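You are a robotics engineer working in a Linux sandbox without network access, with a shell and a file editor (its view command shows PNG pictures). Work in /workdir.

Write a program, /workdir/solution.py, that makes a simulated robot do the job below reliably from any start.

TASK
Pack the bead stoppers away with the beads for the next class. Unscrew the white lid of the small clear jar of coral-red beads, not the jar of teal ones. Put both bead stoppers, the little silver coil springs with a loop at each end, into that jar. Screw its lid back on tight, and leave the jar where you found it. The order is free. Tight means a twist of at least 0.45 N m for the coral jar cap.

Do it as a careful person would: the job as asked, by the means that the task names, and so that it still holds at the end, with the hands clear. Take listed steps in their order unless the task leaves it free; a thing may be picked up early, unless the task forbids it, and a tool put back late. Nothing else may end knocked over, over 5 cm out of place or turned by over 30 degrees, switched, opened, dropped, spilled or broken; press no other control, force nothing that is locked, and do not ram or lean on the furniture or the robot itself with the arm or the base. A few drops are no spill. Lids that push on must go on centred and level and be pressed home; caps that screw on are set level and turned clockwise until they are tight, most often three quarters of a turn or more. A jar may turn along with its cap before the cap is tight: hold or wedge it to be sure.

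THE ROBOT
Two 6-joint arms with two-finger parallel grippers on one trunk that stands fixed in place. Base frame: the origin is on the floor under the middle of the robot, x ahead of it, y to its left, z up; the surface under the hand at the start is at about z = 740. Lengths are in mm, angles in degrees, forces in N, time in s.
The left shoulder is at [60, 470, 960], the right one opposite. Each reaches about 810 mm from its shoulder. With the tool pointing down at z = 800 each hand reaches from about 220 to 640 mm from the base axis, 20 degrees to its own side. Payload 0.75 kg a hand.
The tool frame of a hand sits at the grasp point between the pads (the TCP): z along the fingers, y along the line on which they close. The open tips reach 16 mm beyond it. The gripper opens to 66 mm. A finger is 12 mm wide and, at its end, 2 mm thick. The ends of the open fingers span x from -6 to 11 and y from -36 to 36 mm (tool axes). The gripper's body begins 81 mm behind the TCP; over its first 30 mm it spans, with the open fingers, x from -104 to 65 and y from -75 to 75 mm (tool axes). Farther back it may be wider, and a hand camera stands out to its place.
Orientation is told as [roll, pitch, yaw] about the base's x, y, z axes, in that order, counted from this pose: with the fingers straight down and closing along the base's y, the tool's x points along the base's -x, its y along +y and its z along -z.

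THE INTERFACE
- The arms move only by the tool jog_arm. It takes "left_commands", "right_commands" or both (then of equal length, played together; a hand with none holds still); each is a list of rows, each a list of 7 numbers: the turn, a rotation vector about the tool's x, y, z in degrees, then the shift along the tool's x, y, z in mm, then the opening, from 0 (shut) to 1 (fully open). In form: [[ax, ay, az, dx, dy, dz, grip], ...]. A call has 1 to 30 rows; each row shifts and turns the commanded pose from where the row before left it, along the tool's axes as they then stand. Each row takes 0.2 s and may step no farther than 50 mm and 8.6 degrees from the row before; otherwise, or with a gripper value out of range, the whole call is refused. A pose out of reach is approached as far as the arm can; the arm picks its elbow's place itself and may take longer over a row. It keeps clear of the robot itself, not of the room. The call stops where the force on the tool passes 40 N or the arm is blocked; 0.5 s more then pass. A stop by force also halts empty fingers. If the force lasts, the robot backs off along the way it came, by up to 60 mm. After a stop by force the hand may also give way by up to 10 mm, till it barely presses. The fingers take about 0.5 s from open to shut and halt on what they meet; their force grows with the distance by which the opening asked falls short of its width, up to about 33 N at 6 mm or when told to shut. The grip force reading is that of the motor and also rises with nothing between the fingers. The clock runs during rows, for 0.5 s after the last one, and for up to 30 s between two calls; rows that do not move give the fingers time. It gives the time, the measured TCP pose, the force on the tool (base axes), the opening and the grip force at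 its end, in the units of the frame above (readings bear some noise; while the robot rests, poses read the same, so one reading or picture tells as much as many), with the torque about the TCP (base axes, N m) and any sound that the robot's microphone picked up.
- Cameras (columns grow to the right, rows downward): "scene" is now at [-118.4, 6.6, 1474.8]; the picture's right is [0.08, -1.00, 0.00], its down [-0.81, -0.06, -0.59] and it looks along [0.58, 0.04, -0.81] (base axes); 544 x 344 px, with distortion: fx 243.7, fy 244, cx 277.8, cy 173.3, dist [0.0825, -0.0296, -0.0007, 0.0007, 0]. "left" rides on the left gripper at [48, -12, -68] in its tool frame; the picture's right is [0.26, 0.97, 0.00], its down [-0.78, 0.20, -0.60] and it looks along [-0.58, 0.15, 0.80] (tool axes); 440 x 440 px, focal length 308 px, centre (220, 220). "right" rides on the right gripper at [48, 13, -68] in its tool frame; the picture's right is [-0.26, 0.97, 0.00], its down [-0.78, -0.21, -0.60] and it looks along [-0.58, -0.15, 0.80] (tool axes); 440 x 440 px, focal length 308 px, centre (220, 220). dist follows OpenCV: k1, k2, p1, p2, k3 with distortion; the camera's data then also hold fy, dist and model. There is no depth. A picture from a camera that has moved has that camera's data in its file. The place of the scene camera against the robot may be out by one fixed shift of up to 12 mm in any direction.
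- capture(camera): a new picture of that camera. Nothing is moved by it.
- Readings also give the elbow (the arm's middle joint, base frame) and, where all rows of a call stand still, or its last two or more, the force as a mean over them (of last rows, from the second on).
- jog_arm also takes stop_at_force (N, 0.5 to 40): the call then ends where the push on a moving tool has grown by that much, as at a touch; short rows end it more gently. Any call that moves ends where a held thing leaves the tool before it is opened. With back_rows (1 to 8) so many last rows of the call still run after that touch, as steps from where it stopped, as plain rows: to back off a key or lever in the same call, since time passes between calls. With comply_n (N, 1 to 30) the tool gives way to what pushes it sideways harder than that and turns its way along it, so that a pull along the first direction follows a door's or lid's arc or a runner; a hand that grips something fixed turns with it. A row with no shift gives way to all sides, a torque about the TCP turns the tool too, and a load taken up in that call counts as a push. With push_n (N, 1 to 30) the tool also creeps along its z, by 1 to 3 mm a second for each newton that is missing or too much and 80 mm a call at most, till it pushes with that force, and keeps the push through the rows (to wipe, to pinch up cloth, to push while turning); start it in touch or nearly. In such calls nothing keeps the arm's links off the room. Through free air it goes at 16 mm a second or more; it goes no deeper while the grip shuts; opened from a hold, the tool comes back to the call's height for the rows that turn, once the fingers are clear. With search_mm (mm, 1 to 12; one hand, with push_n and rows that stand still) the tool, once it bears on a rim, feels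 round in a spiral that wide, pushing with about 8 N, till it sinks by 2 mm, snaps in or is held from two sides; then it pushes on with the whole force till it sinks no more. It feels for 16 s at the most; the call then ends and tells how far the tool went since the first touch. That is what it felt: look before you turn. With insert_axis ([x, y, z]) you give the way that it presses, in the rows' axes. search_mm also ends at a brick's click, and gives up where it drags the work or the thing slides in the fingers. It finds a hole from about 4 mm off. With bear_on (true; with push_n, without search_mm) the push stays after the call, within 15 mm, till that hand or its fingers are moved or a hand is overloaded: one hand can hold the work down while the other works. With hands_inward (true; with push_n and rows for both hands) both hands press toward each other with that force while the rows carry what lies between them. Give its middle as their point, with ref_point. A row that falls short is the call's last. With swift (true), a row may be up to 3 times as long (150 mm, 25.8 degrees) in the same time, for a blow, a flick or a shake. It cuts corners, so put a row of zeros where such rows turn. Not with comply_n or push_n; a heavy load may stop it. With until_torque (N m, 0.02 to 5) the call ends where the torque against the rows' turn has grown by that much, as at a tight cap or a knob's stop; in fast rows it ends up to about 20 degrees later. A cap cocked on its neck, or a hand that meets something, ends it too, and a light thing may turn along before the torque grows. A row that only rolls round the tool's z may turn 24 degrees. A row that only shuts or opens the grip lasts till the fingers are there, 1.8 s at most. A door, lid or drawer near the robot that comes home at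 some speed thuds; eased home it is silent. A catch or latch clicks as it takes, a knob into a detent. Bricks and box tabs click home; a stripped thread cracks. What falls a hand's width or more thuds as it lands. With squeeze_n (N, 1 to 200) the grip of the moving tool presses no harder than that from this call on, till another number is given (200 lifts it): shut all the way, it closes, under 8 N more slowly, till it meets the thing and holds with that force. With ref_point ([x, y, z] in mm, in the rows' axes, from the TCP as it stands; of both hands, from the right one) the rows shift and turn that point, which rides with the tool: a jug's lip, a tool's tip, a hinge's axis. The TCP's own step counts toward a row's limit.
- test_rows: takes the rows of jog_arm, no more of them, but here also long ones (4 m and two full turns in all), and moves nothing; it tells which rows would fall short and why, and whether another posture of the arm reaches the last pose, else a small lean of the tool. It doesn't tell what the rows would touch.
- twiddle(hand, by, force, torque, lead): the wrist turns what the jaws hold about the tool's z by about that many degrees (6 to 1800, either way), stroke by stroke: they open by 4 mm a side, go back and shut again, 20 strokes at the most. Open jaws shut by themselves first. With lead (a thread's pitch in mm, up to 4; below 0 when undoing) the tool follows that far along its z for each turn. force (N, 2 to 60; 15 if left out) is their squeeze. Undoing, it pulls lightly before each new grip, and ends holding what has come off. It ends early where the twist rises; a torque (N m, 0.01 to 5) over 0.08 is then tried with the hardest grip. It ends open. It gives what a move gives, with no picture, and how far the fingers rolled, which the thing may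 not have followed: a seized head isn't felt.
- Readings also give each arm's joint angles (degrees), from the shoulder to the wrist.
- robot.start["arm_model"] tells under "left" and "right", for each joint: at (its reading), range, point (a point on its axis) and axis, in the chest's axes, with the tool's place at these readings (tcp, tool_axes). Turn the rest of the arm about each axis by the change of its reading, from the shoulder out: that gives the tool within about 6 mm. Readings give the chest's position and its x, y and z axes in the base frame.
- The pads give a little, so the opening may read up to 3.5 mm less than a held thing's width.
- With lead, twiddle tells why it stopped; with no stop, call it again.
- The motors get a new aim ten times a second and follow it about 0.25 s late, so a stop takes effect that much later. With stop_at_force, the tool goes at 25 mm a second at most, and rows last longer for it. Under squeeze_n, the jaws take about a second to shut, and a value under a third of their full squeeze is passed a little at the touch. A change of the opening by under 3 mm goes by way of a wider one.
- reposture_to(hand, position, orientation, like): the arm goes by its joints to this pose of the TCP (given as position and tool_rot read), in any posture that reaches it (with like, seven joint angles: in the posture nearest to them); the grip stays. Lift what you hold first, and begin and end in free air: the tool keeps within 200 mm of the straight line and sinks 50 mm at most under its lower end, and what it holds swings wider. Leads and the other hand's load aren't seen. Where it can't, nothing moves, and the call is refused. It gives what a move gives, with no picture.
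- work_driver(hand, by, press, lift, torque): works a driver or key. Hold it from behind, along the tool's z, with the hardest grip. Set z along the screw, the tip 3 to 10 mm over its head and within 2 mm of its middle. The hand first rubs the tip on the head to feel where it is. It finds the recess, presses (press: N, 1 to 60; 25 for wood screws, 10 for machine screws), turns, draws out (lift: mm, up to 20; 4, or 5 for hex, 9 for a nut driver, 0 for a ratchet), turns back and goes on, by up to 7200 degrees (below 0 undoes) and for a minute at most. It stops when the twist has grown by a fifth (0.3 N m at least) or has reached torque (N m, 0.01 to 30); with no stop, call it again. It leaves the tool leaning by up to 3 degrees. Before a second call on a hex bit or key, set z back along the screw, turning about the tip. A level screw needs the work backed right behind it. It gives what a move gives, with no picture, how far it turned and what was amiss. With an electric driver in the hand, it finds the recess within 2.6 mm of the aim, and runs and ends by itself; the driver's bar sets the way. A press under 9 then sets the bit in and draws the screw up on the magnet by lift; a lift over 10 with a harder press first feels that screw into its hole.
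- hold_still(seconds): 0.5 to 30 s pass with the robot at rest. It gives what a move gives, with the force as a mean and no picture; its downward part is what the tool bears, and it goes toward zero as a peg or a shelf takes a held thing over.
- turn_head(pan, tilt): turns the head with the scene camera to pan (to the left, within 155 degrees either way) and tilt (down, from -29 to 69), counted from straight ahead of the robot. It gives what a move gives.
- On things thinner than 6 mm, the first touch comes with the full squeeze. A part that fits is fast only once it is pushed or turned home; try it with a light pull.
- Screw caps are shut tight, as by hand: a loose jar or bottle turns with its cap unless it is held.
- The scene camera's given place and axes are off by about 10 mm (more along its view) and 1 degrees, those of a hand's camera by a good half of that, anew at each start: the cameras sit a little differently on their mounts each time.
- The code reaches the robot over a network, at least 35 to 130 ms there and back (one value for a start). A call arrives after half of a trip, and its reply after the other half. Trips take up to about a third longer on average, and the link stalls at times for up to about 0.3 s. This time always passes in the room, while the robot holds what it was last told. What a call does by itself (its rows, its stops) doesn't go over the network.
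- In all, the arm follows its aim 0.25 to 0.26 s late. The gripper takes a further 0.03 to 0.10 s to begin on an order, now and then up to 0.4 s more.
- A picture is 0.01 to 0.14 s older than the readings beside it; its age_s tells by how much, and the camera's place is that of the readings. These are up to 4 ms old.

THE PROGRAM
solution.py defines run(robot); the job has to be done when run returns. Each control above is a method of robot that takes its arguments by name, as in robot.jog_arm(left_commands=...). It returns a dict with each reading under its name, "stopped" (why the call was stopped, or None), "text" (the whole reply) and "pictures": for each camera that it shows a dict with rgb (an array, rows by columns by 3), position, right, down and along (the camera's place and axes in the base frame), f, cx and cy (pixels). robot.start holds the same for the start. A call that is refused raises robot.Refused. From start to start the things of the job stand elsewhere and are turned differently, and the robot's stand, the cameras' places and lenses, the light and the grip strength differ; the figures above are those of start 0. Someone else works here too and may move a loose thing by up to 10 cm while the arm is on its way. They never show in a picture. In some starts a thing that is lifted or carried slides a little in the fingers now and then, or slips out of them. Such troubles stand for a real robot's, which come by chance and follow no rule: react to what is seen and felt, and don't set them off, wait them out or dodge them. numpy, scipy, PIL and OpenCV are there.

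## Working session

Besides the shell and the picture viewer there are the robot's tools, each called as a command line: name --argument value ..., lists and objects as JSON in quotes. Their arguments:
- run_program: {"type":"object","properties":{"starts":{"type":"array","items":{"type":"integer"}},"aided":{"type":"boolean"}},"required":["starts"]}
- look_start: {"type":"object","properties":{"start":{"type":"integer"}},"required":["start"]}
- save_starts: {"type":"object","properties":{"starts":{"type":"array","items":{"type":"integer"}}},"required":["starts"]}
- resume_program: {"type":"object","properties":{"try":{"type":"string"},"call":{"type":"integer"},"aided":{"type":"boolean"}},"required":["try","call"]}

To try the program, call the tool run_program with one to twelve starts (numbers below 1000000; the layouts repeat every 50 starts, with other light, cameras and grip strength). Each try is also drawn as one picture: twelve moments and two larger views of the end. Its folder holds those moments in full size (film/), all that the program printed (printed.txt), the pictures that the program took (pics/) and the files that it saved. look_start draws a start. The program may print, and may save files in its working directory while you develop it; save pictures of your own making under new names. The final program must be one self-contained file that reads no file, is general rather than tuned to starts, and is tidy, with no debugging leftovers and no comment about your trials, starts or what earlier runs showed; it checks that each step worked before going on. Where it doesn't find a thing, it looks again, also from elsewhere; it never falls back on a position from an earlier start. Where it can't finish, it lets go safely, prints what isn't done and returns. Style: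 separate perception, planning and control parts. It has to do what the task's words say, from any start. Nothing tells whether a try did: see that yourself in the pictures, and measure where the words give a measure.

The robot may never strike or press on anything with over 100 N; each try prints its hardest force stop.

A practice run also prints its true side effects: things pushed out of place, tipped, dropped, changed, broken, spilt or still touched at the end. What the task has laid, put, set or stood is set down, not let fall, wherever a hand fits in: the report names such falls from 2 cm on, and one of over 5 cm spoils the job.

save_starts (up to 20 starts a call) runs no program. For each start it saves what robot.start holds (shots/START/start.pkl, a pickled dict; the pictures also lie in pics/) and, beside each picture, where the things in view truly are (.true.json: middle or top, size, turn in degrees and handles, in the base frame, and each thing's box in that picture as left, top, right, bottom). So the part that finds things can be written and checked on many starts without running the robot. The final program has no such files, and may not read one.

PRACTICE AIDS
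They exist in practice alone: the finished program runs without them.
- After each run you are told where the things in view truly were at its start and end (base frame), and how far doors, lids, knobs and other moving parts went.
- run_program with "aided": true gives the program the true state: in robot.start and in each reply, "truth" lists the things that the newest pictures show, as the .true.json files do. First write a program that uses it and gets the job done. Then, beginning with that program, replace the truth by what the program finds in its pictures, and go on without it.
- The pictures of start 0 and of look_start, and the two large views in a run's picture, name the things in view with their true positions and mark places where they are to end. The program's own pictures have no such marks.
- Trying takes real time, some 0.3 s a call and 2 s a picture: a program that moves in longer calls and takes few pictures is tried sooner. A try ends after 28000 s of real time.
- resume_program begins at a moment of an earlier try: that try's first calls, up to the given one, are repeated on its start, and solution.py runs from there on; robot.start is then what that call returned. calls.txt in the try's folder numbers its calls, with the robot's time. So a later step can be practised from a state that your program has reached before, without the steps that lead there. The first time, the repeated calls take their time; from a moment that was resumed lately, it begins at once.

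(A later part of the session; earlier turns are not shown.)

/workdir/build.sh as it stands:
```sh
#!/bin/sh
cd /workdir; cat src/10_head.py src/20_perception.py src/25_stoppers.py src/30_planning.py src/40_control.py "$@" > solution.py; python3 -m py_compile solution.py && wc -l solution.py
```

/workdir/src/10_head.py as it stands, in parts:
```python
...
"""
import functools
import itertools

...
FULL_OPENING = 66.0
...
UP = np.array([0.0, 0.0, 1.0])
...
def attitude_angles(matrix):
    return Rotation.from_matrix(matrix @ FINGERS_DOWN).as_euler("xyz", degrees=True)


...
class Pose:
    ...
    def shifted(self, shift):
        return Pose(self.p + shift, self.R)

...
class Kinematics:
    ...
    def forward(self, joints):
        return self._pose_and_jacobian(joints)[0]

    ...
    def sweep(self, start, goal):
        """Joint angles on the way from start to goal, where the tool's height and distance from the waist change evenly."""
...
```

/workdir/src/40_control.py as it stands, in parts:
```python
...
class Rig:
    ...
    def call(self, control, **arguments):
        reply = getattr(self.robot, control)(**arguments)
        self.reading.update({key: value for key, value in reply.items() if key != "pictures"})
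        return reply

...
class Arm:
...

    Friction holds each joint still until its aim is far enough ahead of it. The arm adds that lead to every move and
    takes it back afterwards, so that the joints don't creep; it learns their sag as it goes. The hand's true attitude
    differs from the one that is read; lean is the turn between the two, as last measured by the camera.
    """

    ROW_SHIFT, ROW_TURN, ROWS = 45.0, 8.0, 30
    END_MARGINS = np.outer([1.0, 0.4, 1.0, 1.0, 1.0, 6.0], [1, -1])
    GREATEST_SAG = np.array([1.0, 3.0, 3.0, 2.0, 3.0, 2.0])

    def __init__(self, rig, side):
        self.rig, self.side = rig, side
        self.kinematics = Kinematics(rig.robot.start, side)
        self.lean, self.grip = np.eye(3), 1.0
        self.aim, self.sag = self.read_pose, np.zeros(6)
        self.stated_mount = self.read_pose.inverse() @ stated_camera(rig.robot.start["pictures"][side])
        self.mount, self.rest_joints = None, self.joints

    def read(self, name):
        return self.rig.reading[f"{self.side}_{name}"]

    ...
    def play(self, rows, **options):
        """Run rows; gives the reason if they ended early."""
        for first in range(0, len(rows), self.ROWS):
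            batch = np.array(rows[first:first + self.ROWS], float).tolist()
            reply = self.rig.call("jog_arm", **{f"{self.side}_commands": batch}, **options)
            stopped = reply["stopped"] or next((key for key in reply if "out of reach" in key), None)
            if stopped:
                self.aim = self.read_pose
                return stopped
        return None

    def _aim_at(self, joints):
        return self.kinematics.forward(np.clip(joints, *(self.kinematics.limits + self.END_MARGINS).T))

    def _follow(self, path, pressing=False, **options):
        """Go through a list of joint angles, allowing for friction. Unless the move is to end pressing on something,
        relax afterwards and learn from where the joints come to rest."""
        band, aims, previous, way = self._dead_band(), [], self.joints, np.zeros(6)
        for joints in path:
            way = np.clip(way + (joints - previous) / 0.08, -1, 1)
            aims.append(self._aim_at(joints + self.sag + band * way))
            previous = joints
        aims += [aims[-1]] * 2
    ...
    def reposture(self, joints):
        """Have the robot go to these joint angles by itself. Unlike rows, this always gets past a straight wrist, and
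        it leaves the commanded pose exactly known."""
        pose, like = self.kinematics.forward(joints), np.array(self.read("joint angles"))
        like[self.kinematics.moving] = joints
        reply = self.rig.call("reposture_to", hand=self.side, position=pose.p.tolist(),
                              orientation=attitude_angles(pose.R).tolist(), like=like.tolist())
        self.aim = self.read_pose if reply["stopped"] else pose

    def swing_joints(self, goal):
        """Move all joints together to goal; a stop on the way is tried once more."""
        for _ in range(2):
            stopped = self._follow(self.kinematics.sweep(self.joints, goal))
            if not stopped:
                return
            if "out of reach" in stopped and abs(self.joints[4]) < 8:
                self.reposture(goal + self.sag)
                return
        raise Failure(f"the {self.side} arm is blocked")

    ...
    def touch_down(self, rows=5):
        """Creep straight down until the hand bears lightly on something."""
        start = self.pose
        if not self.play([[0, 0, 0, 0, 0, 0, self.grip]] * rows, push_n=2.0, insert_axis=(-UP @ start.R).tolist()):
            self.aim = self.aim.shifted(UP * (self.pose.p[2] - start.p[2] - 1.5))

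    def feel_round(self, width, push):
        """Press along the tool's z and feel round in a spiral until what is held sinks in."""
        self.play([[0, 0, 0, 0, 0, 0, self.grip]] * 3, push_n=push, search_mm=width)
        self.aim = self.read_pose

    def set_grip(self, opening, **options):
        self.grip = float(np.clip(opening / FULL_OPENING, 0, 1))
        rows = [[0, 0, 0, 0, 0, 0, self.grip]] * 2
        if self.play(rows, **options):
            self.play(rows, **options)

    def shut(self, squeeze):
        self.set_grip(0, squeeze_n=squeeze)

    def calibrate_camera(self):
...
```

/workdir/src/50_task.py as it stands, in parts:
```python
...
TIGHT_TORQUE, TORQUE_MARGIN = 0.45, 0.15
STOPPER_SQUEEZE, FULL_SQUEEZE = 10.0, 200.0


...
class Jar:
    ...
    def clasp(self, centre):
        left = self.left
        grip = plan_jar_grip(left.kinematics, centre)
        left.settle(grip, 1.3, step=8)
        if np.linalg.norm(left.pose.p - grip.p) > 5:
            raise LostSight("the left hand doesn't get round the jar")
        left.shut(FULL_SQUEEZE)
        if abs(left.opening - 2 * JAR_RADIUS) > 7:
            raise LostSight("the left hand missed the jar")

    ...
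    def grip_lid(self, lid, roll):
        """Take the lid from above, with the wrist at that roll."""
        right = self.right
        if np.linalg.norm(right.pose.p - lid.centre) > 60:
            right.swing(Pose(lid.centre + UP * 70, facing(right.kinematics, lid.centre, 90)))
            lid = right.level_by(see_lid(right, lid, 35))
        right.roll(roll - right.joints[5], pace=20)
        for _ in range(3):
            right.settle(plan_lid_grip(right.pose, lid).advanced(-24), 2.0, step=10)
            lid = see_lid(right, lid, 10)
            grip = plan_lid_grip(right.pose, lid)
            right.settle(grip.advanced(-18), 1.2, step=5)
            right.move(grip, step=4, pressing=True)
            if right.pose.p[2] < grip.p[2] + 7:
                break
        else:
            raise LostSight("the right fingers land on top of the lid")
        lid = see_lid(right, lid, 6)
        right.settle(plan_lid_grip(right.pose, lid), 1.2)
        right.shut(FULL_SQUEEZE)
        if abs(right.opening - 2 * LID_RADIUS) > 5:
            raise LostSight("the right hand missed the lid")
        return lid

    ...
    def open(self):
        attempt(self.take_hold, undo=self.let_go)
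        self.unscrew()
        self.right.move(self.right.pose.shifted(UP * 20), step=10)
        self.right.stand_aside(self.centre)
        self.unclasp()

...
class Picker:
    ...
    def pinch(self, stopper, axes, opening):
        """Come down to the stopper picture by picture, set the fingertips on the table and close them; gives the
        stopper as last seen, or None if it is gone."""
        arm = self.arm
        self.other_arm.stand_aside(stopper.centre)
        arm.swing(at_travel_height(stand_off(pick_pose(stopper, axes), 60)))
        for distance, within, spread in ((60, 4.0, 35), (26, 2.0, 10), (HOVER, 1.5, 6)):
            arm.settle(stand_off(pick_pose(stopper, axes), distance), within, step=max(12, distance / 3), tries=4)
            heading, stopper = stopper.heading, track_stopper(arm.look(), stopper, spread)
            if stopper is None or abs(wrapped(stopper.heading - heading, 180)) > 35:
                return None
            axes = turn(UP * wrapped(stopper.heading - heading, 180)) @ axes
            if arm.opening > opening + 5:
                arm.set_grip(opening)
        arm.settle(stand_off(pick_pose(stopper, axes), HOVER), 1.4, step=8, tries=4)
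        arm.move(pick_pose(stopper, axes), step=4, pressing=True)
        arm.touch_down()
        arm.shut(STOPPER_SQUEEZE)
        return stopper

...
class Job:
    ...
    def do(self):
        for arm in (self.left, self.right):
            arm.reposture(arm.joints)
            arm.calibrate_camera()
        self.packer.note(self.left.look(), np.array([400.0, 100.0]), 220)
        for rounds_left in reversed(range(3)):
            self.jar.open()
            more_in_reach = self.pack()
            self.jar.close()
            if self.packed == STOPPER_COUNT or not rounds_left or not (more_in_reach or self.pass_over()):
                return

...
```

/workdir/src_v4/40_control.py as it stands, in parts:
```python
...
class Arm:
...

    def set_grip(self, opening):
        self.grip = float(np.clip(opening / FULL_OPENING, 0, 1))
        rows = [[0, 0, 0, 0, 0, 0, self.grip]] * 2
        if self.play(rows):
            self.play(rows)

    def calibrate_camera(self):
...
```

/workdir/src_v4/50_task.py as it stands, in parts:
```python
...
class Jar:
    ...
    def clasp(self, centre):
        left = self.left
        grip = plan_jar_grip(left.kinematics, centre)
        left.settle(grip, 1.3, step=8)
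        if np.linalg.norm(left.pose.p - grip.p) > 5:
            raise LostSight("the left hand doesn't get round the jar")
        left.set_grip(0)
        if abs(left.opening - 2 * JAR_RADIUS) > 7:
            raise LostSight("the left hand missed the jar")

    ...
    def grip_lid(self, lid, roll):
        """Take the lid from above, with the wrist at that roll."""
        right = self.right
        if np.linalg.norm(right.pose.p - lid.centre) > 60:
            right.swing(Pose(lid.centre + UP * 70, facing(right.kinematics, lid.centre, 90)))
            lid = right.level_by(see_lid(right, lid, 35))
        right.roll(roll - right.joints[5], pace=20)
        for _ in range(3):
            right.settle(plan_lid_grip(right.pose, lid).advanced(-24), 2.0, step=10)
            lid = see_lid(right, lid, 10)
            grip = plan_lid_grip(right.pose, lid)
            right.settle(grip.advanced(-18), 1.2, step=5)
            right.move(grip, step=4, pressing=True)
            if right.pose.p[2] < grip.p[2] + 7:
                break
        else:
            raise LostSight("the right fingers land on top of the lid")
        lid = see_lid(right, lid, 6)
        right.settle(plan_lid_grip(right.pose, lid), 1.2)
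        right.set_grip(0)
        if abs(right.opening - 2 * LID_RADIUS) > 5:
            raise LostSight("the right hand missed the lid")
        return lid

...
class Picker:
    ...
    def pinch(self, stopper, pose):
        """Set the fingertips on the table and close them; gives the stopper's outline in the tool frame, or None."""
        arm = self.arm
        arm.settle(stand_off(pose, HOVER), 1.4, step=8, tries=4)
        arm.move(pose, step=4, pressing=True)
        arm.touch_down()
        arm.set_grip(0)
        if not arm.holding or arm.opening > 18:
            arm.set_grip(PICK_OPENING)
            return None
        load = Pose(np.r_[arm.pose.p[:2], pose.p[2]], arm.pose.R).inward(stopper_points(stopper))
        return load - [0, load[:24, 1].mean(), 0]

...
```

```bash
cd /workdir/dev && cat t_fric4.py; python3 t_fric4.py 024_start33 20 130 | cut -c1-200
```

```text
from t_fric import *
np.set_printoptions(precision=2)
run,t0,t1=sys.argv[1],float(sys.argv[2]),float(sys.argv[3])
for d in extract(run):
    if d['side']=='left' and t0<d['t']<t1:
        if d['kind']=='push': print(d['t'],'push'); continue
        print(f"{d['t']:6.1f} e{d['epoch']} r{d['reach']:.0f} n{d['n']:2d} q{d['q'][1:3].round(0)} dq{(d['q']-d['q0'])[[1,2,4]]} lag{(d['aim']-d['q'])[[1,2,4]]} relaxed{(d['relax']-d['q'])[[1,2,4]]}")
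  21.6 e1 r458 n 8 q[30. 95.] dq[  8.51   6.16 -14.81] lag[ 0.11 -0.34 -0.07] relaxed[-0.85 -0.72  0.11]
  25.9 e1 r457 n 6 q[34. 96.] dq[ 3.74  0.56 -3.58] lag[-0.29 -0.04 -0.18] relaxed[-1.25 -0.42  0.  ]
  28.4 e1 r458 n 4 q[35. 96.] dq[ 1.58  0.08 -1.79] lag[-0.47  0.18 -0.21] relaxed[-1.43 -0.2  -0.03]
  30.8 e1 r455 n 4 q[35. 96.] dq[-0.31  0.73 -0.15] lag[-2.62 -0.13  0.41] relaxed[-1.66 -0.51  0.23]
  32.2 e1 r457 n 4 q[35. 96.] dq[-0.1  -0.43  0.36] lag[-2.73 -0.67  0.25] relaxed[-1.78 -0.3   0.07]
  33.6 e1 r456 n 4 q[34. 96.] dq[-0.37  0.27 -0.09] lag[-2.51 -0.06 -0.1 ] relaxed[-1.55 -0.44  0.08]
37.1 push
  41.4 e2 r462 n 7 q[34. 95.] dq[-2.72 -0.88  3.74] lag[-2.93 -0.1  -0.19] relaxed[-1.97  0.28 -0.37]
  43.8 e2 r463 n 9 q[22. 87.] dq[-11.95  -7.58  19.38] lag[-3.06  0.02 -0.01] relaxed[-2.1   0.4  -0.19]
  47.3 e2 r687 n14 q[44. 62.] dq[ 21.86 -24.85 -41.13] lag[-0.7  -0.6  -0.42] relaxed[-1.67 -0.22 -0.24]
  48.9 e2 r710 n 5 q[50. 51.] dq[  6.12 -11.47   5.69] lag[-0.82  0.28 -1.12] relaxed[-2.01  0.67 -1.3 ]
  50.6 e2 r689 n 5 q[45. 62.] dq[-5.63 11.35 -6.66] lag[-3.28  0.45 -0.33] relaxed[-2.07  0.07 -0.15]
  53.5 e2 r633 n11 q[48. 45.] dq[  2.9  -17.34  41.95] lag[-0.75  0.67 -1.15] relaxed[-1.94  1.06 -1.33]
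  55.9 e2 r631 n 9 q[55. 56.] dq[  7.79  11.19 -18.8 ] lag[-0.14  0.34 -0.89] relaxed[-1.27 -0.04 -0.71]
60.2 push
  63.5 e3 r635 n 7 q[57. 55.] dq[-1.57 -0.07  1.93] lag[-3.48 -0.25 -0.03] relaxed[-2.34  0.13 -0.21]
  65.9 e3 r637 n 9 q[49. 45.] dq[-7.95 -9.96 17.5 ] lag[-3.71  0.22 -0.11] relaxed[-2.57  0.59 -0.29]
  69.4 e3 r560 n 8 q[35. 67.] dq[-13.36  22.11  -0.7 ] lag[-3.27  0.82 -0.29] relaxed[-2.13  0.44 -0.45]
  72.9 e3 r618 n 8 q[39. 63.] dq[  3.77  -4.27 -12.55] lag[-0.61  0.04 -0.73] relaxed[-1.68  0.42 -0.55]
  75.3 e3 r619 n 9 q[47. 69.] dq[  8.43   6.18 -13.96] lag[-0.82  0.82 -0.55] relaxed[-1.94  0.45 -0.37]
  81.9 e3 r632 n 6 q[53. 62.] dq[ 5.64 -6.3   2.05] lag[-0.86  0.36 -0.37] relaxed[-1.98  0.75 -0.55]
  84.6 e3 r636 n 5 q[55. 61.] dq[ 2.24 -1.74 -0.55] lag[-0.73 -0.05 -0.41] relaxed[-1.86  0.33 -0.23]
  87.4 e3 r636 n 5 q[58. 56.] dq[ 2.21 -4.67  6.53] lag[-0.68 -0.03 -0.08] relaxed[-1.81  0.35 -0.26]
  88.8 e3 r636 n 4 q[58. 56.] dq[ 0.07 -0.22  0.35] lag[-1.09  0.54 -0.65] relaxed[-1.84  0.56 -0.63]
  90.2 e3 r636 n 4 q[58. 56.] dq[-0.03  0.03 -0.11] lag[-2.    0.92 -0.7 ] relaxed[-1.8   0.53 -0.52]
93.7 push
  97.1 e4 r637 n 7 q[57. 56.] dq[-2.09  0.18  2.1 ] lag[-3.54  0.96 -0.17] relaxed[-2.4   0.57 -0.35]
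  99.5 e4 r637 n 9 q[48. 48.] dq[-9.43 -7.77 16.14] lag[-3.41 -0.13 -0.01] relaxed[-2.27  0.24 -0.18]
 102.6 e4 r687 n12 q[44. 62.] dq[ -3.34  14.11 -36.85] lag[-0.82  0.66 -0.84] relaxed[-1.96  0.28 -0.66]
 104.0 e4 r689 n 4 q[44. 62.] dq[ 0.13 -0.15 -0.4 ] lag[-0.63 -0.04 -0.74] relaxed[-1.81  0.34 -0.57]
 105.5 e4 r688 n 4 q[45. 62.] dq[ 0.22  0.11 -0.04] lag[-0.68  0.44 -0.48] relaxed[-1.87  0.26 -0.52]
 107.1 e4 r711 n 5 q[51. 51.] dq[  5.89 -10.97   5.18] lag[-1.1   0.72 -0.85] relaxed[-2.29  1.1  -1.03]
 108.8 e4 r687 n 5 q[44. 63.] dq[-6.06 11.97 -6.09] lag[-3.25  0.26 -0.15] relaxed[-2.04 -0.12  0.03]
 111.3 e4 r653 n 9 q[48. 46.] dq[  3.1  -16.87  34.09] lag[-1.09  1.64 -1.4 ] relaxed[-2.28  2.02 -1.58]
 113.7 e4 r648 n 9 q[56. 58.] dq[  8.21  11.42 -19.02] lag[-0.44  0.71 -0.98] relaxed[-1.59  0.33 -0.8 ]
118.0 push
 121.2 e5 r653 n 7 q[58. 55.] dq[-0.87 -0.15  1.96] lag[-4.64  1.28 -0.25] relaxed[-3.49  0.93 -0.43]
 123.7 e5 r657 n 9 q[49. 44.] dq[ -9.31 -10.39  19.17] lag[-5.    2.14 -1.04] relaxed[-3.85  2.52 -1.22]
 127.0 e5 r577 n 7 q[40. 60.] dq[-9.03 15.43  8.26] lag[-3.97  0.79  0.19] relaxed[-2.81  0.41  0.01]
```

```bash
cd /workdir && cp -r src src_v5 && python3 - <<'E'
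import re
def sub(path, pairs):
    s=open(path).read()
    for a,b in pairs:
        assert s.count(a)>=1,(path,a)
        s=s.replace(a,b)
    open(path,'w').write(s)
sub('src/50_task.py',[
("STOPPER_SQUEEZE, FULL_SQUEEZE = 10.0, 200.0\n",""),
("left.shut(FULL_SQUEEZE)","left.set_grip(0)"),
("right.shut(FULL_SQUEEZE)","right.set_grip(0)"),
("arm.shut(STOPPER_SQUEEZE)","arm.set_grip(0)"),
("            arm.reposture(arm.joints)\n","            arm.renew_aim()\n"),
])
sub('src/40_control.py',[
("""    def set_grip(self, opening, **options):
        self.grip = float(np.clip(opening / FULL_OPENING, 0, 1))
        rows = [[0, 0, 0, 0, 0, 0, self.grip]] * 2
        if self.play(rows, **options):
            self.play(rows, **options)

    def shut(self, squeeze):
        self.set_grip(0, squeeze_n=squeeze)
""","""    def set_grip(self, opening):
        self.grip = float(np.clip(opening / FULL_OPENING, 0, 1))
        rows = [[0, 0, 0, 0, 0, 0, self.grip]] * 2
        if self.play(rows):
            self.play(rows)
"""),
("GREATEST_SAG = np.array([1.0, 3.0, 3.0, 2.0, 3.0, 2.0])","GREATEST_SAG = np.array([1.5, 5.0, 4.0, 2.0, 3.0, 2.0])"),
("""        self.aim, self.sag = self.read_pose, np.zeros(6)
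""","""        self.aim, self.sag = self.read_pose, np.zeros(6)
        self.sag_when_sure = self.sag           # kept while the commanded pose is only a guess; else None
"""),
("""            if stopped:
                self.aim = self.read_pose
                return stopped
        return None
""","""            if stopped:
                self._guess_aim(self.read_pose)
                return stopped
        return None

    def _guess_aim(self, pose):
        self.aim = pose
        if self.sag_when_sure is None:
            self.sag_when_sure = self.sag

    def renew_aim(self):
        \"\"\"After a touch or a stop the commanded pose is only roughly known. In free air, set it anew.\"\"\"
        if self.sag_when_sure is not None:
            with contextlib.suppress(self.rig.robot.Refused):
                self.reposture(self.joints)
"""),
("""        pose, like = self.kinematics.forward(joints), np.array(self.read("joint angles"))
        like[self.kinematics.moving] = joints
        reply = self.rig.call("reposture_to", hand=self.side, position=pose.p.tolist(),
                              orientation=attitude_angles(pose.R).tolist(), like=like.tolist())
        self.aim = self.read_pose if reply["stopped"] else pose
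""","""        sag = self.sag if self.sag_when_sure is None else self.sag_when_sure
        pose, like = self._aim_at(joints + sag), np.array(self.read("joint angles"))
        like[self.kinematics.moving] = joints
        reply = self.rig.call("reposture_to", hand=self.side, position=pose.p.tolist(),
                              orientation=attitude_angles(pose.R).tolist(), like=like.tolist())
        self.aim, self.sag, self.sag_when_sure = pose, sag, None
        if reply["stopped"]:
            self._guess_aim(self.read_pose)
"""),
("""        for _ in range(2):
            stopped = self._follow(self.kinematics.sweep(self.joints, goal))
""","""        for _ in range(2):
            self.renew_aim()
            stopped = self._follow(self.kinematics.sweep(self.joints, goal))
"""),
("self.reposture(goal + self.sag)","self.reposture(goal)"),
("""            self.aim = self.aim.shifted(UP * (self.pose.p[2] - start.p[2] - 1.5))
""","""            self._guess_aim(self.aim.shifted(UP * (self.pose.p[2] - start.p[2] - 1.5)))
"""),
("""search_mm=width)
        self.aim = self.read_pose
""","""search_mm=width)
        self._guess_aim(self.read_pose)
"""),
])
sub('src/10_head.py',[("import functools\n","import contextlib\nimport functools\n")])
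E
sed -i 's/note(f"   {.!!. if t > 9 else ..} reposture/note(f"   {\x27!!\x27 if np.abs(self.joints - q).max() > 1.2 else \x27\x27} reposture/' dev/trace.py; grep -n reposture dev/trace.py; ./build.sh src/50_task.py dev/dbg.py dev/trace.py
```

```text
52:_rp = Arm.reposture
54:    t = self.rig.reading['time']; q = self.joints; _rp(self, joints); note(f"   {'!!' if np.abs(self.joints - q).max() > 1.2 else ''} reposture {self.side} {t} -> {self.rig.reading['time']} moved {self.joints - q}")
55:Arm.reposture = _r
1799 solution.py
```

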